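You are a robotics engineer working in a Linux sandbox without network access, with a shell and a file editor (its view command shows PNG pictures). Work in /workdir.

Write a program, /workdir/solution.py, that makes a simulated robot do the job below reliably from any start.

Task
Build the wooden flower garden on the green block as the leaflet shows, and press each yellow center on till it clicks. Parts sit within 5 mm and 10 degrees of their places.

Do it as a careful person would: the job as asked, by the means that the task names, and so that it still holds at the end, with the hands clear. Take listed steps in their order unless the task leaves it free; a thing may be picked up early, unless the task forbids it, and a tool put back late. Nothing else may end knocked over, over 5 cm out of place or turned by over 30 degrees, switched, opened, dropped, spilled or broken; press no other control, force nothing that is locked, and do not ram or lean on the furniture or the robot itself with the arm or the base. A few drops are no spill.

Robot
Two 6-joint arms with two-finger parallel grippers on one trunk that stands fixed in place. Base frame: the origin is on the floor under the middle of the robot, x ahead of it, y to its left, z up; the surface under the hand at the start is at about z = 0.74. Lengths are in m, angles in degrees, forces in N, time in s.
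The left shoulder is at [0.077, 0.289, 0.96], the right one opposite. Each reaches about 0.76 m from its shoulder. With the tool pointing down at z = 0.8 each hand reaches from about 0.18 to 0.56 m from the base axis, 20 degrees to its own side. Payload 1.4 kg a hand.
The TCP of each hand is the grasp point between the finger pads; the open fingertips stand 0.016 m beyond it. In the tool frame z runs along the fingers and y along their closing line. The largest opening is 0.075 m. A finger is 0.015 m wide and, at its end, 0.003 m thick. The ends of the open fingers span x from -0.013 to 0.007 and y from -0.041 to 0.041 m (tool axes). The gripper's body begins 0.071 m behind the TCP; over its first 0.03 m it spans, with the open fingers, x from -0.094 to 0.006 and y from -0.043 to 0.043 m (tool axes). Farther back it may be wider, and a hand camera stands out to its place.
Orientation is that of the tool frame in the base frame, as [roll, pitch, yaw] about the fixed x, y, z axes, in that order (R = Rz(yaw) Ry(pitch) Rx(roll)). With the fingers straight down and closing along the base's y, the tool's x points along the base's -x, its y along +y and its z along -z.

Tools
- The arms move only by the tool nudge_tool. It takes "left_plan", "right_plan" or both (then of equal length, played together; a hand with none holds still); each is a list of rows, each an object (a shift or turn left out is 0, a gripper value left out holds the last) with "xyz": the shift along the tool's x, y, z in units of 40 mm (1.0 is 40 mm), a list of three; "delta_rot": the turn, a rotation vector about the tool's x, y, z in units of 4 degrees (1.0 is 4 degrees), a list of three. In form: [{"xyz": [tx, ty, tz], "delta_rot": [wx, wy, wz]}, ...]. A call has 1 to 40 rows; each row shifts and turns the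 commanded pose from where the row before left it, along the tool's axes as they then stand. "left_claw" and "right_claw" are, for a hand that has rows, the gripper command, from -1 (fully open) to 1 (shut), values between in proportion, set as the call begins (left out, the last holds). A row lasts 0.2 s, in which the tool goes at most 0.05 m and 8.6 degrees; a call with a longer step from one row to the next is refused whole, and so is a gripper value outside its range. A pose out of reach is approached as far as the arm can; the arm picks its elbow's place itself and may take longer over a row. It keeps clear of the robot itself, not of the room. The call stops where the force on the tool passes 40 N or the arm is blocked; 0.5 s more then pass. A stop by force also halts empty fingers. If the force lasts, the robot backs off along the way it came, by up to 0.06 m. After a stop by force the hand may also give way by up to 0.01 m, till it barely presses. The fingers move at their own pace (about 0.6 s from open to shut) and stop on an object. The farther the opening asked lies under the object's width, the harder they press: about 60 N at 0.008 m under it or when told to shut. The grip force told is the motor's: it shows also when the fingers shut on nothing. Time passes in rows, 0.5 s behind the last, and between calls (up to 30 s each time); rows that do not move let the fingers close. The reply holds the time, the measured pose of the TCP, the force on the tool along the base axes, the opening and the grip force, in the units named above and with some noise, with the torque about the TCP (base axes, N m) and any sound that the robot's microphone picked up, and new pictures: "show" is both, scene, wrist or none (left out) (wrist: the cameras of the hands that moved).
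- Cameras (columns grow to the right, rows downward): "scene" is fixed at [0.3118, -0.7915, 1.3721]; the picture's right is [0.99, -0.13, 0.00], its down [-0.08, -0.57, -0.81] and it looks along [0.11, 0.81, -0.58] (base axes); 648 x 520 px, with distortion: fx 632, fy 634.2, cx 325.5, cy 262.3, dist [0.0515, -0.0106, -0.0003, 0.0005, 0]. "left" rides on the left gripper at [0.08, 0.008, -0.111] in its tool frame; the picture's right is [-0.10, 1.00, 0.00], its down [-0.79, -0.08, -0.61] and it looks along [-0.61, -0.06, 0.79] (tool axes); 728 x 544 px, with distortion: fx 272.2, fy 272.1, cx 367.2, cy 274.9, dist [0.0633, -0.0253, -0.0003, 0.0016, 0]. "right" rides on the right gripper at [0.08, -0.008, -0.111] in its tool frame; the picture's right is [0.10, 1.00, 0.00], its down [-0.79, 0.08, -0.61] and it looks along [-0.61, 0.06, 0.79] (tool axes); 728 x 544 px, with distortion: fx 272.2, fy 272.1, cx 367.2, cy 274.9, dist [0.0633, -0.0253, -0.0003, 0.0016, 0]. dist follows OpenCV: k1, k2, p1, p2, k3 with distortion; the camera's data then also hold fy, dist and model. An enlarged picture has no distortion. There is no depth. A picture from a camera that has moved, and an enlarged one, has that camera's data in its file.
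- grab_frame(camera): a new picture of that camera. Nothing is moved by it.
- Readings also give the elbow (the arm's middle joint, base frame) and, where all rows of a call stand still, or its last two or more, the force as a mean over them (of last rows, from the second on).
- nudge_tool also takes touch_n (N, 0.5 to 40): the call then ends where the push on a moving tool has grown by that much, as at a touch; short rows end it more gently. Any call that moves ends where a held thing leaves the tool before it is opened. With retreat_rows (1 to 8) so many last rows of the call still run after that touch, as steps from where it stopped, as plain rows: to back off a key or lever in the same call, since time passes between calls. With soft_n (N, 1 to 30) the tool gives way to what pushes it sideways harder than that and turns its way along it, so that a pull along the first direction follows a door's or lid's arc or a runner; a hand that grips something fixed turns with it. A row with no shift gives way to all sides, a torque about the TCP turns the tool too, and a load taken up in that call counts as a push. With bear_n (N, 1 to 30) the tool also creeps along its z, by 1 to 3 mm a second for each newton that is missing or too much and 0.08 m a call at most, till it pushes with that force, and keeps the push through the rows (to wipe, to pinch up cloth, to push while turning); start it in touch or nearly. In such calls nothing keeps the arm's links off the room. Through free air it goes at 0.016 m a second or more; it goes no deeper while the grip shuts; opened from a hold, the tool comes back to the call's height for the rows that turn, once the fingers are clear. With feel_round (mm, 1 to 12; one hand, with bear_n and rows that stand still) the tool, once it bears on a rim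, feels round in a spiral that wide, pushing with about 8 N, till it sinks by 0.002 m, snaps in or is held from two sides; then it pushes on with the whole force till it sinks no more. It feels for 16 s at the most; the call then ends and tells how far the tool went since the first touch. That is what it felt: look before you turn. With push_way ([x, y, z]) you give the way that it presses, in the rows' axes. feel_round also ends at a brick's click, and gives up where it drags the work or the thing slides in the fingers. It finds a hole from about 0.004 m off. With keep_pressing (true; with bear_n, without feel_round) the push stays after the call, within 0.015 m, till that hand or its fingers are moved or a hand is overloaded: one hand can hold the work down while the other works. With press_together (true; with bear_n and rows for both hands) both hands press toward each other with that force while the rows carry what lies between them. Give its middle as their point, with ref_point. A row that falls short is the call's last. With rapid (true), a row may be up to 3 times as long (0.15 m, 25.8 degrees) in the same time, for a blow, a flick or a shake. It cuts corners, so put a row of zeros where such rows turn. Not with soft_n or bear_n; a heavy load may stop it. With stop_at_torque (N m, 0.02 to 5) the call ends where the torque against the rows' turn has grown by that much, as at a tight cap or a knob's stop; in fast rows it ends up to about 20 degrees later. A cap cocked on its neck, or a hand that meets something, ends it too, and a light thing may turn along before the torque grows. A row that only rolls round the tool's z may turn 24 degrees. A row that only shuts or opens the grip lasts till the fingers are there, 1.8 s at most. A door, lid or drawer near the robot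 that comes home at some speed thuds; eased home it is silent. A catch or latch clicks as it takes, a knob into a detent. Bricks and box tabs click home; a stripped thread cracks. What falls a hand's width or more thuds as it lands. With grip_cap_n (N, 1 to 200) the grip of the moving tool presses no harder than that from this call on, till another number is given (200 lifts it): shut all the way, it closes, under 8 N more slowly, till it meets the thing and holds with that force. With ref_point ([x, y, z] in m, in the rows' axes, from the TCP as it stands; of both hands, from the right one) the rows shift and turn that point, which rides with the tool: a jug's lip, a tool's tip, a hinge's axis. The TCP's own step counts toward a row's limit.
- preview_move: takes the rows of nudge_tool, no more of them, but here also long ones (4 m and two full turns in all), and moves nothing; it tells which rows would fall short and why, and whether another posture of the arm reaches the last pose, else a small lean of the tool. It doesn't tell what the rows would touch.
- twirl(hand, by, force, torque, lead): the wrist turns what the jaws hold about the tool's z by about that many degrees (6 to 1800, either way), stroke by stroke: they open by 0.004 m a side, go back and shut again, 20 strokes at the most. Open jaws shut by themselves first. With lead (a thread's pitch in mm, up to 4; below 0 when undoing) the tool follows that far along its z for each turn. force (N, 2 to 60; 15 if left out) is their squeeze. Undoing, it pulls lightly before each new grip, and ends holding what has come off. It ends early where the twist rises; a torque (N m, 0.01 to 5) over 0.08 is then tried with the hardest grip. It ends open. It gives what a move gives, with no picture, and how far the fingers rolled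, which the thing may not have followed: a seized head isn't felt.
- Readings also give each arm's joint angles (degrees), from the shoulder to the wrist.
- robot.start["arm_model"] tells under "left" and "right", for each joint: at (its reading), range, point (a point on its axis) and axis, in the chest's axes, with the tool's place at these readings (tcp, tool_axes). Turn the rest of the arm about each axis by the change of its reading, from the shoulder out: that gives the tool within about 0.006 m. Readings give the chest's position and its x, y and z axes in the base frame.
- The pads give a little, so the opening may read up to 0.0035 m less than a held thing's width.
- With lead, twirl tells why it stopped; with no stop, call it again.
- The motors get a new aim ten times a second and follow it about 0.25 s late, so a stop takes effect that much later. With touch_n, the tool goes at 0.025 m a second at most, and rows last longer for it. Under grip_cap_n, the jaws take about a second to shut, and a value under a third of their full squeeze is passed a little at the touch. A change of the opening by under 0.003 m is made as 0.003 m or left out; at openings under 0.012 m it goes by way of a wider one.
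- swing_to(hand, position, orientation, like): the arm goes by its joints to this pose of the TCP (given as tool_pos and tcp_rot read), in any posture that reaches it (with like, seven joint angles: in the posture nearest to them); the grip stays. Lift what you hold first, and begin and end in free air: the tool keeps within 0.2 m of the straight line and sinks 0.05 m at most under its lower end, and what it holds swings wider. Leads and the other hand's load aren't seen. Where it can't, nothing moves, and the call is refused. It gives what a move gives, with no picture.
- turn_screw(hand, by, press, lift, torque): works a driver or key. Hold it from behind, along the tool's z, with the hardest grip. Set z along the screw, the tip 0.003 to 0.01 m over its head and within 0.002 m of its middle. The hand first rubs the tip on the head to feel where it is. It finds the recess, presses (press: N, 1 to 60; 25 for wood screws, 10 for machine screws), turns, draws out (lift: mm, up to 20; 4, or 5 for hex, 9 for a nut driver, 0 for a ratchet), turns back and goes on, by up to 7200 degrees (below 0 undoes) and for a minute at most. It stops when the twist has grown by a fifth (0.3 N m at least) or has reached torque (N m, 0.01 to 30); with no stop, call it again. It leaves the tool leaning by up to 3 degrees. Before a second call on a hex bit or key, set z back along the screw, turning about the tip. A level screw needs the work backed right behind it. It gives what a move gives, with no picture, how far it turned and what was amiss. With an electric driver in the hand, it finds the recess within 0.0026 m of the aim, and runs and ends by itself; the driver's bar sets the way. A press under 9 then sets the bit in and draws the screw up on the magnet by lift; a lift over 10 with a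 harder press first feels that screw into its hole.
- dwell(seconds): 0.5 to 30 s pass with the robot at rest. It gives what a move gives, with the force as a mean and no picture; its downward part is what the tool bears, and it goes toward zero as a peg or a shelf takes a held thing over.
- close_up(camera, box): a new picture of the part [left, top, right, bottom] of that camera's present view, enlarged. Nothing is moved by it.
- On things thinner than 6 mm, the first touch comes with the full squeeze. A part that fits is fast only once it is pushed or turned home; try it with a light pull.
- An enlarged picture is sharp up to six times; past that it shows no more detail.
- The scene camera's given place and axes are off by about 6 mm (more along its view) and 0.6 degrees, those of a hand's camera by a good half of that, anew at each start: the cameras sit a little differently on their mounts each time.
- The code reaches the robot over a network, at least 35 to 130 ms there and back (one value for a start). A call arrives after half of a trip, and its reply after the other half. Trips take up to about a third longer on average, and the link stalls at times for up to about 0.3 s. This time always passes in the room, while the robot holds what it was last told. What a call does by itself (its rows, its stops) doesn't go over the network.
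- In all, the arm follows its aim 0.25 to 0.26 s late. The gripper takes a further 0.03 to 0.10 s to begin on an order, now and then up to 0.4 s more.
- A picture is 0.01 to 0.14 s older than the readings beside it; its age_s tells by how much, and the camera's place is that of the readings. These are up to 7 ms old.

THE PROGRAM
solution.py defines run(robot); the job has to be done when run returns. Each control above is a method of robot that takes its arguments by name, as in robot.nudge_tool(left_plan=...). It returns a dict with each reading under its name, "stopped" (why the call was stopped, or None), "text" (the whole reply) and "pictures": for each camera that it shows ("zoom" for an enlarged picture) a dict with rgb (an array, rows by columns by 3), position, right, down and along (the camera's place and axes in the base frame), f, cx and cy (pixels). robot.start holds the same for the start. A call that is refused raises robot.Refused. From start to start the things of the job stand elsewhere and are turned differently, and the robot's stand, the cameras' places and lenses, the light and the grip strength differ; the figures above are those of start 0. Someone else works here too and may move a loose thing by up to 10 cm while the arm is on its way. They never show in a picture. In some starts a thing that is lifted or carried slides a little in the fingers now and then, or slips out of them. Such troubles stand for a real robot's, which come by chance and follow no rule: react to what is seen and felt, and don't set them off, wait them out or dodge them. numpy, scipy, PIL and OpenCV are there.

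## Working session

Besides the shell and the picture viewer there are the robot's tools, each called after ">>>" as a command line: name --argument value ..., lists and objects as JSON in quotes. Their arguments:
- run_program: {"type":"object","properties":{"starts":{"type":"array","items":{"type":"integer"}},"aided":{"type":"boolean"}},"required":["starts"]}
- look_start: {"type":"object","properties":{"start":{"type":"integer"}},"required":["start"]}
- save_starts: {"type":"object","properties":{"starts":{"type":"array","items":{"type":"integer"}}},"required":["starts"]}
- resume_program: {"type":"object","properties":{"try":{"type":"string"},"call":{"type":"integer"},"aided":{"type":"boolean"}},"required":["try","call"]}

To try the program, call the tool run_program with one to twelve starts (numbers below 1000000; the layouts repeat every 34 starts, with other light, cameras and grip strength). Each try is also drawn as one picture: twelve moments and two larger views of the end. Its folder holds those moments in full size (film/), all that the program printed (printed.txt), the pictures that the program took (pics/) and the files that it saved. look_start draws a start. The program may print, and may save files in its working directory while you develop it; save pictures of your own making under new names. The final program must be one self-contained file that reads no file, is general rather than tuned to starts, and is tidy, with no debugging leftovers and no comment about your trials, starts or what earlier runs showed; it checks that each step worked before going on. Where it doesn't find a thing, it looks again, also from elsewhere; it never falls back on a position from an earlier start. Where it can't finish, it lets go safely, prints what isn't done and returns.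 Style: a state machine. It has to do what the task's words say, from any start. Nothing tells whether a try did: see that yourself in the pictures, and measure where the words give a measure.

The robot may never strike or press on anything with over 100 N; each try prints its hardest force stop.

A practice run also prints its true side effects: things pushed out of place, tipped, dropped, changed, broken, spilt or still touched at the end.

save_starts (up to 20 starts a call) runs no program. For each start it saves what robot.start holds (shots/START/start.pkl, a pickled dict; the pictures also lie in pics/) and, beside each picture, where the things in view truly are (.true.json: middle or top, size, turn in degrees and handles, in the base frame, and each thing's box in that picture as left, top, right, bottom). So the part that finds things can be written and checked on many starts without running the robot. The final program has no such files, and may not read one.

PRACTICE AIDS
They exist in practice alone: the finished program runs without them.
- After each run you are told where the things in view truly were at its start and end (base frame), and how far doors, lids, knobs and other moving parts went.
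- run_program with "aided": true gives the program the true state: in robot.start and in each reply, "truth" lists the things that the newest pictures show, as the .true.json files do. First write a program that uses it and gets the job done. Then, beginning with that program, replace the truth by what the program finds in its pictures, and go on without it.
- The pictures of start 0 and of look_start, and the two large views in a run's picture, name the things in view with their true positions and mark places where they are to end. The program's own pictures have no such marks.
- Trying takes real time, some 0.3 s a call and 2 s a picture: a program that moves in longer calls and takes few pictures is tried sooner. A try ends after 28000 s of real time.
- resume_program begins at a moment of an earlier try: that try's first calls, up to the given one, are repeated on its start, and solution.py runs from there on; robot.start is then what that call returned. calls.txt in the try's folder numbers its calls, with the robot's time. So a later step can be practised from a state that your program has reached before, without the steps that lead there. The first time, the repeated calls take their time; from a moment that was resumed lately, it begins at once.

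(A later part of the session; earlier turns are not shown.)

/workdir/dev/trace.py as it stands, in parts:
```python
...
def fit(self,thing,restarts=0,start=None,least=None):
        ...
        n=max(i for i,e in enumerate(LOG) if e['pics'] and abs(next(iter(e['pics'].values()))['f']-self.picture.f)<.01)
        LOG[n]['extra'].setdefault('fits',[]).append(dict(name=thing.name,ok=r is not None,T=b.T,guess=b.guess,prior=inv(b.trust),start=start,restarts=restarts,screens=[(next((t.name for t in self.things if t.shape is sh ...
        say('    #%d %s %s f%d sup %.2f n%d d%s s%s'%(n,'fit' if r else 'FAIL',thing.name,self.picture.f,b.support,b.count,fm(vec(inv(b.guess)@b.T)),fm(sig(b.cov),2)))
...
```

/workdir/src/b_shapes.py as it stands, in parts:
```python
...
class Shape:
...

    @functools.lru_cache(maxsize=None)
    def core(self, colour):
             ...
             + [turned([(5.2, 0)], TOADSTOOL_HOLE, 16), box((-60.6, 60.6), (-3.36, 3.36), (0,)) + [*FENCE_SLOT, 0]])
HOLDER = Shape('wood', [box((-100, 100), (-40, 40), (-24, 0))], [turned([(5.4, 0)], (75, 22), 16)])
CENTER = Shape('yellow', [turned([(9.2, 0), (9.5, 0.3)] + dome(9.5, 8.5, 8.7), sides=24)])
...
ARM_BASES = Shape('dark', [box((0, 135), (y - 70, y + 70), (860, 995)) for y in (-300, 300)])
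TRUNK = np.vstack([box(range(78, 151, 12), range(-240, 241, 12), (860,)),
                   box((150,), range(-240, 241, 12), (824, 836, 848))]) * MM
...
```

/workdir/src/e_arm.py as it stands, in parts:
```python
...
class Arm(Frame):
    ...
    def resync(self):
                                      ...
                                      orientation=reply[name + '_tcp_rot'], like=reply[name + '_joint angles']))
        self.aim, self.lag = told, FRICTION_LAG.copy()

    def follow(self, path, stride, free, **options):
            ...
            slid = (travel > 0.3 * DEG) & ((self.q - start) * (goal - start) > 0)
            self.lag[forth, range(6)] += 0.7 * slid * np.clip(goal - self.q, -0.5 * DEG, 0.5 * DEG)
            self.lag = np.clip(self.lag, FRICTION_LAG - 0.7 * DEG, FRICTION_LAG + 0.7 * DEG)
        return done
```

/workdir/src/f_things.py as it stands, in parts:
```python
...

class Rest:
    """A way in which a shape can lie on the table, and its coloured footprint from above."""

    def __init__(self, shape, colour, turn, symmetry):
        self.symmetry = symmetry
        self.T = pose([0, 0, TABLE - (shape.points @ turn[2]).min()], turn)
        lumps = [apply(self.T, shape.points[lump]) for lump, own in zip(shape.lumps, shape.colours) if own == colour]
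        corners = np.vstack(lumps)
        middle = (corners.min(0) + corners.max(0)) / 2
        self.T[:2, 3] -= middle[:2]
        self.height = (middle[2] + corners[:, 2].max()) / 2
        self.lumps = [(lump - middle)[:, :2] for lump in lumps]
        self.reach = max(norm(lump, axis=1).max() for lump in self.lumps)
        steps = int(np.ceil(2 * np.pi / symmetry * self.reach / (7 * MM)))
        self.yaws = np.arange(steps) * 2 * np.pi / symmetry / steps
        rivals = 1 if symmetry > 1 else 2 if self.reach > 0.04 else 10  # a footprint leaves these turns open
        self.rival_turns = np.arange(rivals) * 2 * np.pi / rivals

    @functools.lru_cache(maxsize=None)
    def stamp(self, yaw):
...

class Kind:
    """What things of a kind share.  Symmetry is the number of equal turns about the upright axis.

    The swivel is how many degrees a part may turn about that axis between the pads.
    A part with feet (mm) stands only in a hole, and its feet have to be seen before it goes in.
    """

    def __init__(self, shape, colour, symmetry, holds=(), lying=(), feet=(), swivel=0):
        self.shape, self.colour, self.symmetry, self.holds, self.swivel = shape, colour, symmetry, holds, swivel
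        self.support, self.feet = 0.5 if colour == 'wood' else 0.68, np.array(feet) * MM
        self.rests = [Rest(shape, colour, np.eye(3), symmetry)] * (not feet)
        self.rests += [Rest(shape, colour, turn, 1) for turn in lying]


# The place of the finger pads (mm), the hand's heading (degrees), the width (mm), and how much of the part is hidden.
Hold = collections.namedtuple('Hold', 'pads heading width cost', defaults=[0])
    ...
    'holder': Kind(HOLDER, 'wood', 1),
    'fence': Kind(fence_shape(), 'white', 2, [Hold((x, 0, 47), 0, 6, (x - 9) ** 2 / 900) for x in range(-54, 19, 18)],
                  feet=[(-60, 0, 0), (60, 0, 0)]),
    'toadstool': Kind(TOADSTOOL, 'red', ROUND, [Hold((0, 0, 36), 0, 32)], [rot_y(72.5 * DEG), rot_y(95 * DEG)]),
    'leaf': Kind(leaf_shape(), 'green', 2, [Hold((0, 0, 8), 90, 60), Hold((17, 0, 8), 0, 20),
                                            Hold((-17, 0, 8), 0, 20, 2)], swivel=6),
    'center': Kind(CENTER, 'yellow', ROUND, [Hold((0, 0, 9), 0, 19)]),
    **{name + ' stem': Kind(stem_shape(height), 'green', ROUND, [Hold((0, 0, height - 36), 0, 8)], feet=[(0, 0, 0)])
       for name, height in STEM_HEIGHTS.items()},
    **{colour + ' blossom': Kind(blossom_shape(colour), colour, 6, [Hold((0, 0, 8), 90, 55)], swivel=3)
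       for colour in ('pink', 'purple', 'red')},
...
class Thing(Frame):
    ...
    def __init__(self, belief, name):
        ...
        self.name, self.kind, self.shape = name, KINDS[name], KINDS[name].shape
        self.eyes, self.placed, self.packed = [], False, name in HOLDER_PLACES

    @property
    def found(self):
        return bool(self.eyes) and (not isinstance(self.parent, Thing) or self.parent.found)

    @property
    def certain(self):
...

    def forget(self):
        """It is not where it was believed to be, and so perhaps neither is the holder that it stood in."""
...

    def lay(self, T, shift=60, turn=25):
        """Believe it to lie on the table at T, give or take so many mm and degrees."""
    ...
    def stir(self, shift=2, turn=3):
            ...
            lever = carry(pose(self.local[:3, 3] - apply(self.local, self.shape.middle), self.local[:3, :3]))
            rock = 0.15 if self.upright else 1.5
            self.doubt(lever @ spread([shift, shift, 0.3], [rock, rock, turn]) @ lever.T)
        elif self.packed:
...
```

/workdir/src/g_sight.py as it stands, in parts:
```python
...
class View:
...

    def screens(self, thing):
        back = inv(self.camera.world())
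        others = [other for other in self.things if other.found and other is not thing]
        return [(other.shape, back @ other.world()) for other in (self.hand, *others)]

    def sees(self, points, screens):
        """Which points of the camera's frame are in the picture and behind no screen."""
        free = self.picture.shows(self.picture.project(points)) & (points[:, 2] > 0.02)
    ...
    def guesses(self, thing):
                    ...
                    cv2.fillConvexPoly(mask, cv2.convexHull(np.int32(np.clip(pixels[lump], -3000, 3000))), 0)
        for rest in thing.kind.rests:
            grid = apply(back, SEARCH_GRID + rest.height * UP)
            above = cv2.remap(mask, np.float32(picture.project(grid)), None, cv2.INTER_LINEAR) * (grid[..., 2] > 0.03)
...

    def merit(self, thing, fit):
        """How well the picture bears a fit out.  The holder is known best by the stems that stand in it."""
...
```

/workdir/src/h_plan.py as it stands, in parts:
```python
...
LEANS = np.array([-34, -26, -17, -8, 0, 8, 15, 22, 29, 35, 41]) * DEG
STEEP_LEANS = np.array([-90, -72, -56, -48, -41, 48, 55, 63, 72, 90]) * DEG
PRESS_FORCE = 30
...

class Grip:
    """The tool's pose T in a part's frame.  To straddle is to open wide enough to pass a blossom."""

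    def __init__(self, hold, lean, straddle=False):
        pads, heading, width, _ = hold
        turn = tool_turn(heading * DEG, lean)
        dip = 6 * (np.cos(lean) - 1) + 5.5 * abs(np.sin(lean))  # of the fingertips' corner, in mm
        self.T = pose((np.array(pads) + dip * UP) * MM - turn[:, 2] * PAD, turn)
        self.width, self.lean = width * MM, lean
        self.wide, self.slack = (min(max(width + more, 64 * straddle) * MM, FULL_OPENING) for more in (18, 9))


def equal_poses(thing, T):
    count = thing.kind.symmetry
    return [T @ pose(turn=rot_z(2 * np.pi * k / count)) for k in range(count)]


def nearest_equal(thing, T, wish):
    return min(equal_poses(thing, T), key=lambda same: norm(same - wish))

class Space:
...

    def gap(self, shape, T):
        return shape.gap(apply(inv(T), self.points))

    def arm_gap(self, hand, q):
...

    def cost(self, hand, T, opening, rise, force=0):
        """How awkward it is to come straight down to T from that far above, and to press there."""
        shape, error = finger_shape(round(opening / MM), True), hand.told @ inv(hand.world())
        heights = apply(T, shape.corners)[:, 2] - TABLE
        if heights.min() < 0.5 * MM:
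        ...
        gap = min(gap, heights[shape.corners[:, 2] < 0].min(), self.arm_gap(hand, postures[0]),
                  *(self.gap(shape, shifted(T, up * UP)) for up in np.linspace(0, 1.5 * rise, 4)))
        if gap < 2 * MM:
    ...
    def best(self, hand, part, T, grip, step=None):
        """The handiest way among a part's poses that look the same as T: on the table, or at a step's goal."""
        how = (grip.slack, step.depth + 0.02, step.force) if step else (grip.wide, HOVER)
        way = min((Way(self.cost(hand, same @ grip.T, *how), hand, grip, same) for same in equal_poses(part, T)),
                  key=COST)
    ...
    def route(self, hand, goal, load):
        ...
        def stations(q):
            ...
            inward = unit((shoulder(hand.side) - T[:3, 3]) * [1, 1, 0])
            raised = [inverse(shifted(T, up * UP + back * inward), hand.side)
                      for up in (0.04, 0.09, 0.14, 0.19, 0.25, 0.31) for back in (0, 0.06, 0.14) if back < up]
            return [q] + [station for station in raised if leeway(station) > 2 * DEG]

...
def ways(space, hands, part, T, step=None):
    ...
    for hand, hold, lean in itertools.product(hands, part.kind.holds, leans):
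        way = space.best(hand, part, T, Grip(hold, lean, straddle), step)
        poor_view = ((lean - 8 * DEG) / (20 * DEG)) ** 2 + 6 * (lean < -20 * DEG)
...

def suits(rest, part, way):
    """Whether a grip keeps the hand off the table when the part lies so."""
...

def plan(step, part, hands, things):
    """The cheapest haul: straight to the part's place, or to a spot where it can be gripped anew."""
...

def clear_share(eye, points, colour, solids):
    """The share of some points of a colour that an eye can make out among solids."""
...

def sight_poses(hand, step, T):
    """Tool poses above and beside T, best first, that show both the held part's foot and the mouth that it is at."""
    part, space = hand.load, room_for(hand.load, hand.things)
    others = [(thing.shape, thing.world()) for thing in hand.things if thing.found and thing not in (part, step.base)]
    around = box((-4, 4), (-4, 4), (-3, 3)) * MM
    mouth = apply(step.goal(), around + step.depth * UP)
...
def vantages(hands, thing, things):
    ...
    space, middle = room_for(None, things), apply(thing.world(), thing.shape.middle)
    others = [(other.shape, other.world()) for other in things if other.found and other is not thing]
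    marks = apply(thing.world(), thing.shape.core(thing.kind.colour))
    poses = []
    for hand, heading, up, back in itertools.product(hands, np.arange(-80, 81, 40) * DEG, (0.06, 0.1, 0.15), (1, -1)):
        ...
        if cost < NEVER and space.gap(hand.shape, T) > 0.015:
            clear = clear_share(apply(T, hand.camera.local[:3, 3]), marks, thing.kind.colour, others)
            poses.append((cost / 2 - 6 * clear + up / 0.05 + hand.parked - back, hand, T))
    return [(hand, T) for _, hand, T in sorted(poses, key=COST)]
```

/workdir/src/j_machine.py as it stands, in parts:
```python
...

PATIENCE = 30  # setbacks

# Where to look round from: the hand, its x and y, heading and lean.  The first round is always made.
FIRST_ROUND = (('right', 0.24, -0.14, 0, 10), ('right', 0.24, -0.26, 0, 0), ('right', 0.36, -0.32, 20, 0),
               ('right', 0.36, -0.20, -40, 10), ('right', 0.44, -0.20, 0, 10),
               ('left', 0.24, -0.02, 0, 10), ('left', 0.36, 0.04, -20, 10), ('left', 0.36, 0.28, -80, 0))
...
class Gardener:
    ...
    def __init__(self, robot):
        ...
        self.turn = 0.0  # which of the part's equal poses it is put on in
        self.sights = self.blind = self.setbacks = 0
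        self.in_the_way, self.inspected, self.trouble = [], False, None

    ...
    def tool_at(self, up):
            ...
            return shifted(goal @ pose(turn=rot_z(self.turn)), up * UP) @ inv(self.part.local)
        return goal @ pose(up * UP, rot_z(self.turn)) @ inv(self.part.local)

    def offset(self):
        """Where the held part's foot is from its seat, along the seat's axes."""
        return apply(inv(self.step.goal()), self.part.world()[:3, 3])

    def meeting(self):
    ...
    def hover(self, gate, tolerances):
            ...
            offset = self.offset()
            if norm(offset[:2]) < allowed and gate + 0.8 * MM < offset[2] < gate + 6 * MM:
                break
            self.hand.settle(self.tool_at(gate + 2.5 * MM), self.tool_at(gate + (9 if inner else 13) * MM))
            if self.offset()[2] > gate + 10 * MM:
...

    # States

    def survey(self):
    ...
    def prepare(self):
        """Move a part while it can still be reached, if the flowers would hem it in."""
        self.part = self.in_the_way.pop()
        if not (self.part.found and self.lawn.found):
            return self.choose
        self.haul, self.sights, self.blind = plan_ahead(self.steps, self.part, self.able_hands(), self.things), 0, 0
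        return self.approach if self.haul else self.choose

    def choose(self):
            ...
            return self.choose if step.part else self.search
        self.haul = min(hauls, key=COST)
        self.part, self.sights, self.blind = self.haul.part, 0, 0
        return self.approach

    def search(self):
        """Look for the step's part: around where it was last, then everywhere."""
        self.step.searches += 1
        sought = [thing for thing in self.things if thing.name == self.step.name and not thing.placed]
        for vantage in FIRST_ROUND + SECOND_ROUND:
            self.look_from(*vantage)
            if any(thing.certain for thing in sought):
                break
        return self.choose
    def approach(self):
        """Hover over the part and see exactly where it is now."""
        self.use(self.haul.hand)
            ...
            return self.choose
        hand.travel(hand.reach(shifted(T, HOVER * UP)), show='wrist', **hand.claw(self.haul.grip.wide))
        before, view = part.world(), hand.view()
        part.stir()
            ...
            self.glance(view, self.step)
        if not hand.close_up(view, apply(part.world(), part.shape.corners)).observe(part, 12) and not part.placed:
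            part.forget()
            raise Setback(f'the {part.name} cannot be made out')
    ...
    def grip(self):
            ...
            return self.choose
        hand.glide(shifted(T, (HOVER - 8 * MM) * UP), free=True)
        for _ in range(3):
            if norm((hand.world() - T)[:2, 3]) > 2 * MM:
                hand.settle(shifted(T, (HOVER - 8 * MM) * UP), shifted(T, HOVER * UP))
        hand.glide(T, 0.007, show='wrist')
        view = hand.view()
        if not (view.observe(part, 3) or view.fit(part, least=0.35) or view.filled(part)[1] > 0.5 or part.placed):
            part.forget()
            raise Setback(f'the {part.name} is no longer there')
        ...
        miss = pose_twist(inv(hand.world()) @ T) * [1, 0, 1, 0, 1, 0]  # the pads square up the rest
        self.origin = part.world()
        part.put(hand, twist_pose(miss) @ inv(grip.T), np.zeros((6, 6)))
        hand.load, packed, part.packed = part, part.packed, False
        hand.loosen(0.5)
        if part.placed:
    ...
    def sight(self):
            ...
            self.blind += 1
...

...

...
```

```bash
cd /workdir && cp -r src src_ctx8 && cat > /tmp/e1.py <<'EOF'
from dev.ed import *
# shapes
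sub(B,"""HOLDER = Shape('wood',""","""HOLES = Shape('green', [turned([(4.25, -0.2), (4.25, 0)], hole, 16) for hole in STEM_HOLES.values()])  # as dark as stems
HOLDER = Shape('wood',""")
sub(B,"""TRUNK = np.vstack(""","""TRUNK_PLATE = Shape('dark', [box((0, 162), (-240, 240), (824, 860))])
TRUNK = np.vstack(""")
# lag learning
sub(E,"self.aim, self.lag = told, FRICTION_LAG.copy()","self.aim = told")
sub(E,"""            self.lag[forth, range(6)] += 0.7 * slid * np.clip(goal - self.q, -0.5 * DEG, 0.5 * DEG)
            self.lag = np.clip(self.lag, FRICTION_LAG - 0.7 * DEG, FRICTION_LAG + 0.7 * DEG)""",
"""            self.lag[forth, range(6)] += 0.4 * slid * np.clip(goal - self.q, -0.8 * DEG, 0.8 * DEG)
            self.lag = np.clip(self.lag, FRICTION_LAG - 2 * DEG, FRICTION_LAG + 2 * DEG)""")
# things
cut(F,"class Rest:","    @functools.lru_cache",'''class Rest:
    """A way in which a shape can lie, tilted by so many degrees, and its coloured footprint from above."""

    def __init__(self, shape, colour, tilt, symmetry):
        turn, self.symmetry = rot_y(tilt * DEG), 1 if 0 < tilt < 180 else symmetry
        self.T = pose([0, 0, TABLE - (shape.points @ turn[2]).min()], turn)
        lumps = [apply(self.T, shape.points[lump]) for lump, own in zip(shape.lumps, shape.colours) if own == colour]
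        corners = np.vstack(lumps)
        middle = (corners.min(0) + corners.max(0)) / 2
        self.T[:2, 3] -= middle[:2]
        self.height = (middle[2] + corners[:, 2].max()) / 2
        self.lumps = [(lump - middle)[:, :2] for lump in lumps]
        self.reach = max(norm(lump, axis=1).max() for lump in self.lumps)
        steps = int(np.ceil(2 * np.pi / self.symmetry * self.reach / (7 * MM)))
        self.yaws = np.arange(steps) * 2 * np.pi / self.symmetry / steps
        rivals = 1 if self.symmetry > 1 else 2 if self.reach > 0.04 else 10  # a footprint leaves these turns open
        self.rival_turns = np.arange(rivals) * 2 * np.pi / rivals

''')
cut(F,"class Kind:","# The place of the finger pads",'''class Kind:
    """What things of a kind share.  Symmetry is the number of equal turns about the upright axis.

    It lies on the table at one of the tilts, and after a fall also at one of the tumbles (degrees).
    The swivel is how many degrees it may turn about its axis between the pads.
    """

    def __init__(self, shape, colour, symmetry, holds=(), tilts=(0,), tumbles=(), swivel=0):
        self.shape, self.colour, self.symmetry, self.holds, self.swivel = shape, colour, symmetry, holds, swivel
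        self.support = 0.5 if colour == 'wood' else 0.68
        self.rests, self.tumbles = ([Rest(shape, colour, tilt, symmetry) for tilt in some] for some in (tilts, tumbles))


''')
cut(F,"    'fence': Kind(","    **{colour + ' blossom'","""    'fence': Kind(fence_shape(), 'white', 2, [Hold((x, 0, 47), 0, 6, (x - 9) ** 2 / 900) for x in range(-54, 19, 18)],
                  tilts=()),
    'toadstool': Kind(TOADSTOOL, 'red', ROUND, [Hold((0, 0, 36), 0, 32)], tilts=(0, 72.5, 95)),
    'leaf': Kind(leaf_shape(), 'green', 2, [Hold((0, 0, 8), 90, 60), Hold((17, 0, 8), 0, 20),
                                            Hold((-17, 0, 8), 0, 20, 2)], swivel=6),
    'center': Kind(CENTER, 'yellow', ROUND, [Hold((0, 0, 9), 0, 19)], tumbles=(90, 180)),
    **{name + ' stem': Kind(stem_shape(height), 'green', ROUND, [Hold((0, 0, height - 36), 0, 8)], tilts=(),
                            tumbles=[94 if name == 'short' else 88]) for name, height in STEM_HEIGHTS.items()},
""")
sub(F,"self.eyes, self.placed, self.packed = [], False, name in HOLDER_PLACES","self.eyes, self.placed, self.packed, self.fallen = [], False, name in HOLDER_PLACES, False")
sub(F,'''    def forget(self):''','''    @property
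    def rests(self):
        return self.kind.rests + self.kind.tumbles * self.fallen

    def forget(self):''')
sub(F,'''            rock = 0.15 if self.upright else 1.5
            self.doubt(lever @ spread([shift, shift, 0.3], [rock, rock, turn]) @ lever.T)''',
'''            rise, rock = (min(shift, 4), min(turn, 8)) if self.fallen else (0.3, 0.15 if self.upright else 1.5)
            self.doubt(lever @ spread([shift, shift, rise], [rock, rock, turn]) @ lever.T)''')
open(F,'a').write('''

def solids(things, *but):
    """The shapes and poses of all that may be in a camera's way."""
    return [(TRUNK_PLATE, np.eye(4))] + [(thing.shape, thing.world()) for thing in things
                                         if thing.found and thing not in but]
''')
# sight
cut(G,"    def screens(self","    def sees(",'''    def screens(self, thing):
        back, lawn = inv(self.camera.world()), self.things[0]
        others = [(self.hand.shape, self.hand.world()), *solids(self.things, thing)]
        others += [(HOLES, lawn.world())] * (thing.kind.colour == 'green' and lawn.found)
        return [(shape, back @ T) for shape, T in others]

''')
cut(G,"        for rest in thing.kind.rests:\n            grid","    def merit(",'''        ground = SEARCH_GRID.copy()
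        for block in self.things[:2]:
            if block.found and thing.fallen:
                over = np.abs(apply(inv(block.world()), SEARCH_GRID + TABLE * UP)) < block.shape.points.max(0)
                ground[over[..., 0] & over[..., 1], 2] = -block.shape.points[:, 2].min()
        for rest in thing.rests:
            grid = apply(back, ground + rest.height * UP)
            above = cv2.remap(mask, np.float32(picture.project(grid)), None, cv2.INTER_LINEAR) * (grid[..., 2] > 0.03)
            answers = np.array([cv2.filter2D(above, -1, rest.stamp(yaw), borderType=cv2.BORDER_CONSTANT)
                                for yaw in rest.yaws])
            for cell in peaks(answers.max(0), 0.42 if thing.name != 'holder' else 0.3, rest.reach):
                yaw = rest.yaws[answers[:, cell[0], cell[1]].argmax()]
                yield [pose(ground[cell], rot_z(yaw + turn)) @ rest.T for turn in rest.rival_turns]

''')
# plan
cut(H,"class Grip:","def equal_poses",'''class Grip:
    """The tool's pose T in a part's frame, for a part that lies at a pose of its own.

    To straddle is to open wide enough to pass a blossom.
    """

    def __init__(self, hold, lean, shape, lying, straddle=False):
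        pads, heading, width, _ = hold
        turn, tilt = tool_turn(heading * DEG, lean), np.copysign(tilt_of(lying), lean)
        tilt *= abs(tilt) > 45 * DEG
        height = (np.array(pads) - shape.points / MM) @ lying[2, :3]
        dip = 6 * np.cos(lean - tilt) + 5.5 * abs(np.sin(lean - tilt))  # of the fingertips' corner, in mm
        rise = dip - min(6, height.max() - 2) if tilt else dip - 6
        self.T = pose((pads - rise * tool_turn(heading * DEG, tilt)[:, 2]) * MM - turn[:, 2] * PAD, turn)
        self.width, self.lean = width * MM, lean
        self.wide, self.slack = (min(max(width + more, 64 * straddle) * MM, FULL_OPENING) for more in (18, 9))


''')
sub(H,'''    def gap(self, shape, T):
        return shape.gap(apply(inv(T), self.points))
''','''    def gap(self, shape, T, floor=0.0):
        return shape.gap(apply(inv(T), self.points[self.points[:, 2] > floor + 3 * MM] if floor else self.points))
''')
sub(H,"def cost(self, hand, T, opening, rise, force=0):","def cost(self, hand, T, opening, rise, force=0, floor=TABLE):")
sub(H,"heights = apply(T, shape.corners)[:, 2] - TABLE","heights = apply(T, shape.corners)[:, 2] - floor")
sub(H,"*(self.gap(shape, shifted(T, up * UP)) for up in np.linspace(0, 1.5 * rise, 4)))","*(self.gap(shape, shifted(T, up * UP), floor) for up in np.linspace(0, 1.5 * rise, 4)))")
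sub(H,'''        how = (grip.slack, step.depth + 0.02, step.force) if step else (grip.wide, HOVER)
''','''        floor = TABLE if part.packed or part.placed else apply(T, part.shape.points)[:, 2].min()
        how = (grip.slack, step.depth + 0.02, step.force) if step else (grip.wide, HOVER, 0, floor)
''')
sub(H,'''            raised = [inverse(shifted(T, up * UP + back * inward), hand.side)
                      for up in (0.04, 0.09, 0.14, 0.19, 0.25, 0.31) for back in (0, 0.06, 0.14) if back < up]
''','''            shifts = [up * UP + back * inward for up in (0.04, 0.09, 0.14, 0.19, 0.25, 0.31) for back in (0, 0.06, 0.14)
                      if back < up] + [[0.04, 0, up] for up in (0.04, 0.09, 0.14, 0.19) if T[0, 3] < 0.3]
            raised = [inverse(shifted(T, shift), hand.side) for shift in shifts]
''')
sub(H,"way = space.best(hand, part, T, Grip(hold, lean, straddle), step)","way = space.best(hand, part, T, Grip(hold, lean, part.shape, part.world(), straddle), step)")
cut(H,"def clear_share","def sight_poses",'''def clear_share(eye, points, colour, others):
    """The share of some points of a colour that an eye can make out among other solids."""
    hidden = np.zeros(len(points), bool)
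    for shape, T in others:
        hidden |= shape.hides(apply(inv(T), eye), apply(inv(T), points), 2 * MM, colour)
    return 1 - hidden.mean()


def in_view(hand, T, thing):
    """The share of a thing that the camera can make out from a pose of the tool."""
    marks = apply(thing.world(), thing.shape.core(thing.kind.colour))
    return clear_share(apply(T, hand.camera.local[:3, 3]), marks, thing.kind.colour, solids(hand.things, thing))


''')
sub(H,"    others = [(thing.shape, thing.world()) for thing in hand.things if thing.found and thing not in (part, step.base)]\n","    others = solids(hand.things, part, step.base)\n")
sub(H,'''    others = [(other.shape, other.world()) for other in things if other.found and other is not thing]
    marks = apply(thing.world(), thing.shape.core(thing.kind.colour))
''','')
sub(H,'''            clear = clear_share(apply(T, hand.camera.local[:3, 3]), marks, thing.kind.colour, others)
            poses.append((cost / 2 - 6 * clear + up''','''            poses.append((cost / 2 - 6 * in_view(hand, T, thing) + up''')
# machine
sub(J,"PATIENCE = 30  # setbacks\n","""PATIENCE = 30  # setbacks

# After misses at a mouth the aim goes a little off: along the line of sight, where pictures are least sure, and across.
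DITHER = np.array([(0, 0), (0, 0), (1, 0), (-1, 0), (0, 0.9), (0, -0.9), (1.9, 0), (-1.9, 0)]) * MM
""")
sub(J,"        self.sights = self.blind = self.setbacks = 0\n","        self.aside = np.zeros(3)  # how far off its seat it is aimed\n        self.sights = self.blind = self.misses = self.setbacks = 0\n")
sub(J,"return goal @ pose(up * UP, rot_z(self.turn)) @ inv(self.part.local)","return goal @ pose(up * UP + self.aside, rot_z(self.turn)) @ inv(self.part.local)")
sub(J,'''        """Where the held part's foot is from its seat, along the seat's axes."""
        return apply(inv(self.step.goal()), self.part.world()[:3, 3])
''','''        """Where the held part's foot is from the seat that it is aimed at, along the seat's axes."""
        return apply(inv(self.step.goal()), self.part.world()[:3, 3]) - self.aside

    def take_aim(self):
        heading = yaw_of(inv(self.step.goal()) @ self.hand.world())
        self.aside = rot_z(heading)[:, :2] @ DITHER[self.misses % len(DITHER)]
''')
sub(J,'''gate + 0.8 * MM < offset[2] < gate + 6 * MM:
                break
            self.hand.settle(self.tool_at(gate + 2.5 * MM), self.tool_at(gate + (9 if inner else 13) * MM))''','''gate + 0.8 * MM < offset[2] < gate + 6.5 * MM:
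                break
            self.hand.settle(self.tool_at(gate + 3.2 * MM), self.tool_at(gate + (10 if inner else 13) * MM))''')
sub(J,'''    # States
''','''    def get_through(self, gate, tries):
        """Line up over a gate and sink through it, with a new aim after each miss."""
        for _ in range(tries):
            if self.hover(gate, (0.6, 0.6, 0.7, 0.8, 1.0, 1.3)) and self.sink(gate - 5.5 * MM):
                return True
            self.misses += 1
            self.take_aim()
        return False

    def take_up(self, haul):
        self.haul, self.part, self.aside = haul, haul.part, np.zeros(3)
        self.sights = self.blind = self.misses = 0
        return self.approach

    # States
''')
sub(J,'''        self.part = self.in_the_way.pop()
        if not (self.part.found and self.lawn.found):
            return self.choose
        self.haul, self.sights, self.blind = plan_ahead(self.steps, self.part, self.able_hands(), self.things), 0, 0
        return self.approach if self.haul else self.choose
''','''        part = self.in_the_way.pop()
        haul = part.found and self.lawn.found and plan_ahead(self.steps, part, self.able_hands(), self.things)
        return self.take_up(haul) if haul else self.choose
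''')
sub(J,'''        self.haul = min(hauls, key=COST)
        self.part, self.sights, self.blind = self.haul.part, 0, 0
        return self.approach
''','''        return self.take_up(min(hauls, key=COST))
''')
sub(J,'''            if gate < step.depth and not self.sink(gate + 3 * MM):
                return self.back_out
            if not any(self.hover(gate, (0.6, 0.6, 0.7, 0.8, 1.0, 1.3)) and self.sink(gate - 5.5 * MM)
                       for _ in range(tries)):
                return self.back_out
''','''            if gate < step.depth and not self.sink(gate + 3.2 * MM) or not self.get_through(gate, tries):
                return self.back_out
''')
sub(J,'''        if not held or len(part.kind.feet) and not held.confirms(part.kind.feet, 4.2 * MM):''','''        if not held or 'stem' in part.name and not held.confirms(np.zeros(3), 4.2 * MM):''')
sub(J,"        self.origin = part.world()\n","        self.origin = part.handy()\n")
sub(J,'''        """Hover over the part and see exactly where it is now."""''','''        """Hover over the part, or else where it shows well, and see exactly where it is now."""''')
sub(J,'''        hand.travel(hand.reach(shifted(T, HOVER * UP)), show='wrist', **hand.claw(self.haul.grip.wide))
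''','''        T = shifted(T, HOVER * UP)
        if in_view(hand, T, part) < 0.5 and not part.placed:
            T = next((other for _, other in vantages([hand], part, self.things) if in_view(hand, other, part) > 0.7), T)
        hand.travel(hand.reach(T), show='wrist', **hand.claw(self.haul.grip.wide))
''')
sub(J,'''        hand.glide(shifted(T, (HOVER - 8 * MM) * UP), free=True)
''','''        if norm((hand.world() - shifted(T, HOVER * UP)) * [1, 1, 1, 10]) > 0.5:
            hand.travel(hand.reach(shifted(T, HOVER * UP)))
        hand.glide(shifted(T, (HOVER - 8 * MM) * UP), free=True)
''')
sub(J,'''        hand.glide(T, 0.007, show='wrist')
        view = hand.view()
        if not (view.observe(part, 3) or view.fit(part, least=0.35) or view.filled(part)[1] > 0.5 or part.placed):
''','''        hand.glide(T, 0.007)
        miss = (hand.world() - T)[:3, 3]
        if miss[2] > 1.5 * MM or norm(miss) > 3 * MM:
            hand.glide(shifted(T, -0.6 * miss), 0.004)
        view = hand.view()
        sight, coloured = view.filled(part)
        if not (view.observe(part, 3) or view.fit(part, least=0.35) or coloured > 0.5 or sight < 0.2 or part.placed):
''')
sub('dev/trace.py',"""screens=[(next((t.name for t in self.things if t.shape is sh),round(self.hand.opening/MM)),T) for sh,T in self.screens(thing)]""","""screens=[(next((t.name for t in self.things if t.shape is sh),round(self.hand.opening/MM)),T) for sh,T in self.screens(thing) if sh is not HOLES and sh is not TRUNK_PLATE]""")
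EOF
python3 /tmp/e1.py 2>&1 || PYTHONPATH=/workdir python3 /tmp/e1.py; grep -n "kind.rests\|\.feet" src/*.py
```

```text
src/f_things.py:97:        return self.kind.rests + self.kind.tumbles * self.fallen
src/h_plan.py:242:    for rest in part.kind.rests[:1] if part.upright else part.kind.rests:
src/j_machine.py:415:        places = [pose([*spot, 0], rot_z(yaw * DEG)) @ rest.T for rest in part.kind.rests
```

```bash
cd /workdir && cat > /tmp/e2.py <<'EOF'
from dev.ed import *
sub(F,"tumbles=(90, 180))","tumbles=(22, 90, 180))")
sub(H,"[-90, -72, -56, -48, -41, 48, 55, 63, 72, 90]","[-127, -90, -72, -56, -48, -41, 48, 55, 63, 72, 90, 142]")
cut(H,"def suits(","def plan(step",'''def suits(T, part, way):
    """Whether a grip keeps the hand off the table when the part lies at T."""
    corners = apply(way.grip.T, finger_shape(round(way.grip.wide / MM), True).corners)
    return way.cost < NEVER and any(apply(same, corners)[:, 2].min() > TABLE for same in equal_poses(part, T))


def settled(T):
    """Where a part comes to rest that is set down at T: from a moderate tilt it rocks upright."""
    return pose([*T[:2, 3], TABLE], rot_z(yaw_of(T))) if 15 * DEG < tilt_of(T) < 30 * DEG else T


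def relay(part, picks, places, now, later, things, limit):
    """The cheapest haul under a limit to a spot, by one of the picks now and then by one of the places' grips."""
    best, picks, places = Haul(limit, part, None, None, None), sorted(picks, key=COST), sorted(places, key=COST)
    for rest in part.kind.rests[:1] if part.upright else part.rests:
        firsts = [way for way in picks if suits(rest.T, part, way)][:3]
        seconds = [way for way in places if suits(settled(rest.T), part, way)][:3]
        yaws = np.arange(0, 2 * np.pi / rest.symmetry, 22.5 * DEG)
        for spot, yaw in itertools.product(spots(part, things), yaws):
            if not (firsts and seconds) or best.cost < firsts[0].cost + seconds[0].cost + RELAY_COST + 0.5:
                break
            T = pose([*spot, 0], rot_z(yaw)) @ rest.T
            first = min((way._replace(cost=way.cost + now.best(way.hand, part, T, way.grip).cost) for way in firsts),
                        key=COST)
            if first.cost + RELAY_COST < best.cost:
                second = min(way.cost + later.best(way.hand, part, settled(T), way.grip).cost for way in seconds)
                best = min(best, Haul(first.cost + second + RELAY_COST, part, first.hand, first.grip, T), key=COST)
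    return best if best.hand else None


''')
sub(F,'''    def lay(self, T, shift=60''','''    def lose(self):
        """It has fallen, and may lie anywhere and anyhow."""
        self.eyes, self.placed, self.packed, self.fallen = [], False, False, True

    def lay(self, T, shift=60''')
sub(J,'''        sought = [thing for thing in self.things if thing.name == self.step.name and not thing.placed]
''','''        sought = [thing for thing in self.things if thing.name == self.step.name and not thing.placed]
        for thing in sought:
            if self.step.searches > 1 and not thing.found:
                thing.lose()
''')
sub(J,'''        """Look for the step's part: around where it was last, then everywhere."""''','''        """Look everywhere for the step's part.  If that has been in vain before, it may have fallen over."""''')
sub(J,'''        if not hand.close_up(view, apply(part.world(), part.shape.corners)).observe(part, 12) and not part.placed:
''','''        close = hand.close_up(view, apply(part.world(), part.shape.corners))
        if not (close.find(part) if part.fallen else close.observe(part, 12) or part.placed):
''')
sub(J,"        hand.load, packed, part.packed = part, part.packed, False\n","        hand.load, packed, part.packed, part.fallen = part, part.packed, False, False\n")
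sub(J,'''                    step.part, step.verdict, part.placed, part.eyes = None, None, False, []
''','''                    step.part, step.verdict = None, None
                    part.lose()
''')
sub(J,"for rest in part.kind.rests\n","for rest in part.kind.rests + part.kind.tumbles\n")
sub(J,'''        part.lay(spot, 3, 5)
        hand.load = None
''','''        hand.load, part.fallen = None, bool(part.kind.tumbles) and tilt_of(spot) > 15 * DEG
        part.lay(settled(spot), 3, 5)
''')
sub(J,'''        hand.load, part.eyes, part.placed = None, [], False
        hand.withdraw()
''','''        hand.load, part.placed, part.fallen = None, False, True
        part.lay(part.world(), 10, 10)
        hand.withdraw()
''')
sub(J,'''            part.lay(pose([*part.world()[:2, 3], TABLE]))
            hand.load, part.eyes, part.placed = None, [], False
''','''            hand.load = None
            part.lose()
            part.lay(pose([*part.world()[:2, 3], TABLE]))
''')
EOF
PYTHONPATH=/workdir python3 /tmp/e2.py && cat dev/mk.sh && sh dev/mk.sh dev/trace.py dev/opt.py && export OMP_NUM_THREADS=1 && time python3 dev/mock.py 2 | tail -8
```

```text
#!/bin/sh
cd /workdir; cat src/*.py dev/xlib.py "$@" > solution.py
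not done: center None
not done: center None
not done: center None
calls 303 sim 581 real 219
[('lon', 0, 28, -18), ('mid', 75, 28, -18), ('sho', -75, 28, -18), ('fen', -35, -34, -17), ('pin', -75, 28, 67), ('pur', 1, 28, 132), ('red', 75, 28, 97), ('toa', 76, -31, -18), ('lea', -75, 28, 25), ('lea', 75, 28, 55), ('lea', 0, 28, 90), ('cen', -89, 43, 48), ('cen', -103, 48, -25), ('cen', -96, 52, -25)]
real	3m39.884s
user	3m33.978s
sys	0m1.059s
```

```bash
cd /workdir && ls runs | grep -E '^0(1[5-9]|2)' | tr '\n' ' '; cat dev/s.sh; df -h . | tail -1
```

```text
015_start0 015_start2 015_start5 015_start9 016_start5 017_start0 017_start2 018_start0 018_start2 018_start5 018_start9 019_start1 019_start10 019_start11 019_start3 019_start4 019_start6 019_start7 019_start8 020_start1 020_start10 020_start3 020_start7 021_start0 022_start1 022_start10 022_start11 022_start25 022_start3 022_start30 022_start4 022_start8 #!/bin/sh
# sh dev/s.sh RUN [from to] : compact trace without the harmless hidden-stem fails
python3 /workdir/dev/sm.py "$@" | sed -E 's/ !(shor|midd|long)#[0-9]+\(\.[0-9]+\)//g; s/(\*-?[0-9]+N\([^)]*\))( \*-?[0-9]+N\([^)]*\))+/\1/g' | cut -c1-${W:-330}
/dev/vda        252G  7.4G   74G  10% /
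```

>>> run_program --starts '[1,4,30,8,13,21]' --aided true

```text
start 1: the program ran to its end; ended at 825 s after 470 calls; force stops 0; side effects: none; picture: runs/023_start1/film.png
truly, at the start (base frame, m): lawn block middle [0.247, -0.252, 0.753], turned -100.0 degrees; short stem middle [0.252, -0.463, 0.797], turned -177.0 degrees; leaf pair middle [0.247, 0.077, 0.744], turned 99.0 degrees; pink blossom middle [0.421, -0.214, 0.744], turned 60.0 degrees; long stem middle [0.302, -0.461, 0.83], turned -177.0 degrees; leaf pair middle [0.357, -0.045, 0.744], turned 151.0 degrees; purple blossom middle [0.325, 0.063, 0.744], turned 17.0 degrees; middling stem middle [0.202, -0.466, 0.812], turned -177.0 degrees; leaf pair middle [0.191, -0.544, 0.744], turned 122.0 degrees; red blossom middle [0.236, -0.066, 0.744], turned -81.0 degrees; picket fence middle [0.225, -0.421, 0.776], turned -177.0 degrees; wooden toadstool middle [0.365, -0.446, 0.766], turned 102.0 degrees; flower center middle [0.356, -0.215, 0.748], turned -159.0 degrees; flower center middle [0.29, 0.003, 0.748], turned -141.0 degrees; flower center middle [0.436, -0.301, 0.748], turned 150.0 degrees; stem block middle [0.226, -0.443, 0.752], turned -177.0 degrees
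truly, at the end (base frame, m): lawn block middle [0.247, -0.252, 0.753], turned -100.0 degrees; short stem middle [0.288, -0.183, 0.799], turned -103.0 degrees; leaf pair middle [0.261, -0.331, 0.825], turned 80.0 degrees; pink blossom middle [0.288, -0.183, 0.837], turned 19.0 degrees; long stem middle [0.274, -0.257, 0.832], turned -112.0 degrees; leaf pair middle [0.288, -0.183, 0.795], turned 79.0 degrees; purple blossom middle [0.274, -0.258, 0.902], turned -40.0 degrees; middling stem middle [0.261, -0.331, 0.814], turned 168.0 degrees; leaf pair middle [0.274, -0.257, 0.86], turned 80.0 degrees; red blossom middle [0.261, -0.331, 0.867], turned -161.0 degrees; picket fence middle [0.219, -0.211, 0.778], turned -100.0 degrees; wooden toadstool middle [0.203, -0.321, 0.774], turned -14.0 degrees; flower center middle [0.261, -0.331, 0.881], turned -110.0 degrees; flower center middle [0.288, -0.183, 0.851], turned -149.0 degrees; flower center middle [0.274, -0.257, 0.916], turned 82.0 degrees; stem block middle [0.226, -0.442, 0.752], turned -177.0 degrees

start 4: the program ran to its end; ended at 749 s after 426 calls; force stops 0; side effects: none; picture: runs/023_start4/film.png
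truly, at the start (base frame, m): lawn block middle [0.32, -0.136, 0.753], turned -90.0 degrees; short stem middle [0.375, -0.384, 0.797], turned 178.0 degrees; leaf pair middle [0.267, 0.08, 0.744], turned -69.0 degrees; pink blossom middle [0.334, 0.176, 0.744], turned 169.0 degrees; long stem middle [0.425, -0.386, 0.83], turned 178.0 degrees; leaf pair middle [0.249, 0.181, 0.744], turned 177.0 degrees; purple blossom middle [0.367, 0.079, 0.744], turned 148.0 degrees; middling stem middle [0.325, -0.382, 0.812], turned 178.0 degrees; leaf pair middle [0.492, -0.132, 0.744], turned 174.0 degrees; red blossom middle [0.468, -0.062, 0.744], turned -48.0 degrees; picket fence middle [0.351, -0.339, 0.776], turned 178.0 degrees; wooden toadstool middle [0.442, -0.231, 0.766], turned -104.0 degrees; flower center middle [0.189, -0.004, 0.748], turned -30.0 degrees; flower center middle [0.228, -0.117, 0.748], turned 141.0 degrees; flower center middle [0.525, 0.073, 0.748], turned 74.0 degrees; worn pad middle [0.25, 0.295, 0.744], turned 180.0 degrees
truly, at the end (base frame, m): lawn block middle [0.32, -0.136, 0.753], turned -90.0 degrees; short stem middle [0.349, -0.061, 0.799], turned -123.0 degrees; leaf pair middle [0.35, -0.21, 0.826], turned -91.0 degrees; pink blossom middle [0.349, -0.061, 0.837], turned 149.0 degrees; long stem middle [0.348, -0.136, 0.832], turned -137.0 degrees; leaf pair middle [0.347, -0.136, 0.86], turned 90.0 degrees; purple blossom middle [0.347, -0.135, 0.902], turned 150.0 degrees; middling stem middle [0.35, -0.21, 0.815], turned -166.0 degrees; leaf pair middle [0.349, -0.062, 0.795], turned 89.0 degrees; red blossom middle [0.352, -0.208, 0.867], turned -91.0 degrees; picket fence middle [0.285, -0.1, 0.778], turned -90.0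 degrees; wooden toadstool middle [0.289, -0.212, 0.774], turned -85.0 degrees; flower center middle [0.347, -0.136, 0.916], turned 90.0 degrees; flower center middle [0.353, -0.208, 0.881], turned 64.0 degrees; flower center middle [0.349, -0.061, 0.851], turned 149.0 degrees; new pad middle [0.27, 0.39, 0.744], turned 180.0 degrees

start 30: the program ran to its end; ended at 750 s after 427 calls; force stops 0; side effects: none; picture: runs/023_start30/film.png
truly, at the start (base frame, m): lawn block middle [0.307, -0.077, 0.753], turned -95.0 degrees; short stem middle [0.379, -0.329, 0.797], turned -177.0 degrees; leaf pair middle [0.274, 0.253, 0.744], turned 155.0 degrees; pink blossom middle [0.438, 0.218, 0.744], turned -80.0 degrees; long stem middle [0.429, -0.327, 0.83], turned -177.0 degrees; leaf pair middle [0.518, 0.175, 0.744], turned -114.0 degrees; purple blossom middle [0.488, -0.028, 0.744], turned -147.0 degrees; middling stem middle [0.329, -0.331, 0.812], turned -177.0 degrees; leaf pair middle [0.521, -0.176, 0.744], turned 171.0 degrees; red blossom middle [0.5, 0.065, 0.744], turned -53.0 degrees; picket fence middle [0.352, -0.286, 0.776], turned -177.0 degrees; wooden toadstool middle [0.424, -0.128, 0.766], turned -40.0 degrees; flower center middle [0.288, 0.078, 0.748], turned 8.0 degrees; flower center middle [0.449, 0.281, 0.748], turned 162.0 degrees; flower center middle [0.185, 0.046, 0.748], turned 106.0 degrees; stem block middle [0.353, -0.308, 0.752], turned -177.0 degrees
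truly, at the end (base frame, m): lawn block middle [0.307, -0.077, 0.753], turned -95.0 degrees; short stem middle [0.341, -0.005, 0.799], turned -128.0 degrees; leaf pair middle [0.331, -0.157, 0.826], turned 85.0 degrees; pink blossom middle [0.341, -0.005, 0.837], turned -95.0 degrees; long stem middle [0.335, -0.079, 0.832], turned -139.0 degrees; leaf pair middle [0.334, -0.079, 0.86], turned -95.0 degrees; purple blossom middle [0.334, -0.079, 0.902], turned -155.0 degrees; middling stem middle [0.331, -0.156, 0.815], turned -151.0 degrees; leaf pair middle [0.341, -0.004, 0.795], turned 86.0 degrees; red blossom middle [0.333, -0.159, 0.867], turned -99.0 degrees; picket fence middle [0.275, -0.038, 0.778], turned -95.0 degrees; wooden toadstool middle [0.27, -0.15, 0.774], turned -19.0 degrees; flower center middle [0.341, -0.005, 0.851], turned -11.0 degrees; flower center middle [0.333, -0.16, 0.881], turned 100.0 degrees; flower center middle [0.185, 0.046, 0.748], turned 106.0 degrees; worn pad middle [0.25, 0.395, 0.744], turned -180.0 degrees
not done: center None

start 8: the program ran to its end; ended at 1057 s after 636 calls; force stops 0; side effects: none; picture: runs/023_start8/film.png
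truly, at the start (base frame, m): lawn block middle [0.395, -0.106, 0.753], turned -97.0 degrees; short stem middle [0.444, -0.439, 0.797], turned 179.0 degrees; leaf pair middle [0.442, 0.178, 0.744], turned 135.0 degrees; pink blossom middle [0.481, 0.076, 0.744], turned -99.0 degrees; long stem middle [0.494, -0.439, 0.83], turned 179.0 degrees; leaf pair middle [0.635, 0.047, 0.744], turned 38.0 degrees; purple blossom middle [0.543, -0.012, 0.744], turned -157.0 degrees; middling stem middle [0.394, -0.438, 0.812], turned 179.0 degrees; leaf pair middle [0.63, -0.016, 0.744], turned -165.0 degrees; red blossom middle [0.532, -0.105, 0.744], turned 137.0 degrees; picket fence middle [0.42, -0.395, 0.776], turned 179.0 degrees; wooden toadstool middle [0.568, -0.257, 0.766], turned -159.0 degrees; flower center middle [0.316, 0.068, 0.748], turned -123.0 degrees; flower center middle [0.355, 0.233, 0.748], turned 34.0 degrees; flower center middle [0.559, 0.182, 0.748], turned -174.0 degrees; stem block middle [0.419, -0.417, 0.752], turned 179.0 degrees
truly, at the end (base frame, m): lawn block middle [0.395, -0.106, 0.753], turned -97.0 degrees; short stem middle [0.432, -0.035, 0.799], turned -129.0 degrees; leaf pair middle [0.432, -0.035, 0.795], turned 83.0 degrees; pink blossom middle [0.432, -0.036, 0.837], turned -157.0 degrees; long stem middle [0.426, -0.112, 0.832], turned -132.0 degrees; leaf pair middle [0.427, -0.113, 0.86], turned 78.0 degrees; purple blossom middle [0.429, -0.114, 0.902], turned -157.0 degrees; middling stem middle [0.413, -0.184, 0.814], turned -157.0 degrees; leaf pair middle [0.413, -0.184, 0.825], turned -97.0 degrees; red blossom middle [0.414, -0.184, 0.867], turned -97.0 degrees; picket fence middle [0.365, -0.067, 0.778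], turned -97.0 degrees; wooden toadstool middle [0.354, -0.177, 0.774], turned -88.0 degrees; flower center middle [0.432, -0.035, 0.851], turned -111.0 degrees; flower center middle [0.413, -0.184, 0.881], turned -9.0 degrees; flower center middle [0.429, -0.115, 0.916], turned 145.0 degrees; new pad middle [0.37, 0.39, 0.744], turned 180.0 degrees

start 13: the program ran to its end; ended at 675 s after 375 calls; force stops 0; side effects: none; picture: runs/023_start13/film.png
truly, at the start (base frame, m): lawn block middle [0.313, -0.243, 0.753], turned -70.0 degrees; short stem middle [0.394, -0.485, 0.797], turned 177.0 degrees; leaf pair middle [0.362, 0.005, 0.744], turned -114.0 degrees; pink blossom middle [0.475, 0.063, 0.744], turned 111.0 degrees; long stem middle [0.444, -0.487, 0.83], turned 177.0 degrees; leaf pair middle [0.551, 0.112, 0.744], turned -65.0 degrees; purple blossom middle [0.561, -0.051, 0.744], turned 13.0 degrees; middling stem middle [0.344, -0.482, 0.812], turned 177.0 degrees; leaf pair middle [0.513, -0.187, 0.744], turned 99.0 degrees; red blossom middle [0.531, -0.4, 0.744], turned 57.0 degrees; picket fence middle [0.372, -0.439, 0.776], turned 177.0 degrees; wooden toadstool middle [0.547, -0.474, 0.766], turned 29.0 degrees; flower center middle [0.465, -0.179, 0.748], turned 126.0 degrees; flower center middle [0.278, 0.07, 0.748], turned -84.0 degrees; flower center middle [0.508, -0.266, 0.748], turned 79.0 degrees; stem block middle [0.37, -0.461, 0.752], turned 177.0 degrees
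truly, at the end (base frame, m): lawn block middle [0.313, -0.243, 0.753], turned -70.0 degrees; short stem middle [0.313, -0.164, 0.799], turned -126.0 degrees; leaf pair middle [0.365, -0.304, 0.825], turned -70.0 degrees; pink blossom middle [0.475, 0.063, 0.744], turned 111.0 degrees; long stem middle [0.339, -0.234, 0.832], turned -144.0 degrees; leaf pair middle [0.643, 0.085, 0.744], turned -69.0 degrees; purple blossom middle [0.561, -0.051, 0.744], turned 13.0 degrees; middling stem middle [0.365, -0.304, 0.814], turned -160.0 degrees; leaf pair middle [0.313, -0.163, 0.795], turned 110.0 degrees; red blossom middle [0.531, -0.4, 0.744], turned 57.0 degrees; picket fence middle [0.268, -0.222, 0.778], turned -70.0 degrees; wooden toadstool middle [0.31, -0.325, 0.774], turned 137.0 degrees; flower center middle [0.465, -0.179, 0.748], turned 126.0 degrees; flower center middle [0.278, 0.07, 0.748], turned -84.0 degrees; flower center middle [0.508, -0.266, 0.748], turned 79.0 degrees; new pad middle [0.32, 0.34, 0.744], turned 180.0 degrees
not done: leaf None
not done: pink blossom None
not done: red blossom None
not done: purple blossom None
not done: center None
not done: center None
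not done: center None

start 21: the program ran to its end; ended at 730 s after 411 calls; force stops 0; side effects: none; picture: runs/023_start21/film.png
truly, at the start (base frame, m): lawn block middle [0.287, -0.169, 0.753], turned 84.0 degrees; short stem middle [0.304, -0.422, 0.797], turned 154.0 degrees; leaf pair middle [0.265, 0.053, 0.744], turned -80.0 degrees; pink blossom middle [0.499, 0.004, 0.744], turned -93.0 degrees; long stem middle [0.349, -0.443, 0.83], turned 154.0 degrees; leaf pair middle [0.511, -0.179, 0.744], turned -96.0 degrees; purple blossom middle [0.416, -0.136, 0.744], turned -84.0 degrees; middling stem middle [0.259, -0.4, 0.812], turned 154.0 degrees; leaf pair middle [0.352, 0.017, 0.744], turned -164.0 degrees; red blossom middle [0.541, -0.081, 0.744], turned 120.0 degrees; picket fence middle [0.3, -0.371, 0.776], turned 154.0 degrees; wooden toadstool middle [0.515, -0.265, 0.766], turned -118.0 degrees; flower center middle [0.355, 0.168, 0.748], turned 88.0 degrees; flower center middle [0.416, 0.084, 0.748], turned 77.0 degrees; flower center middle [0.244, 0.169, 0.748], turned -35.0 degrees; worn pad middle [0.25, 0.245, 0.744], turned 180.0 degrees
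truly, at the end (base frame, m): lawn block middle [0.287, -0.169, 0.753], turned 84.0 degrees; short stem middle [0.251, -0.241, 0.799], turned 159.0 degrees; leaf pair middle [0.251, -0.241, 0.795], turned -96.0 degrees; pink blossom middle [0.251, -0.24, 0.837], turned 144.0 degrees; long stem middle [0.258, -0.163, 0.832], turned -124.0 degrees; leaf pair middle [0.267, -0.092, 0.825], turned -97.0 degrees; purple blossom middle [0.258, -0.16, 0.902], turned -96.0 degrees; middling stem middle [0.267, -0.092, 0.814], turned -126.0 degrees; leaf pair middle [0.258, -0.162, 0.86], turned 84.0 degrees; red blossom middle [0.267, -0.092, 0.867], turned 144.0 degrees; picket fence middle [0.318, -0.207, 0.778], turned -96.0 degrees; wooden toadstool middle [0.326, -0.097, 0.774], turned -154.0 degrees; flower center middle [0.267, -0.092, 0.881], turned 38.0 degrees; flower center middle [0.258, -0.16, 0.916], turned 62.0 degrees; flower center middle [0.251, -0.241, 0.851], turned -21.0 degrees; stem block middle [0.291, -0.391, 0.752], turned 154.0 degrees
```

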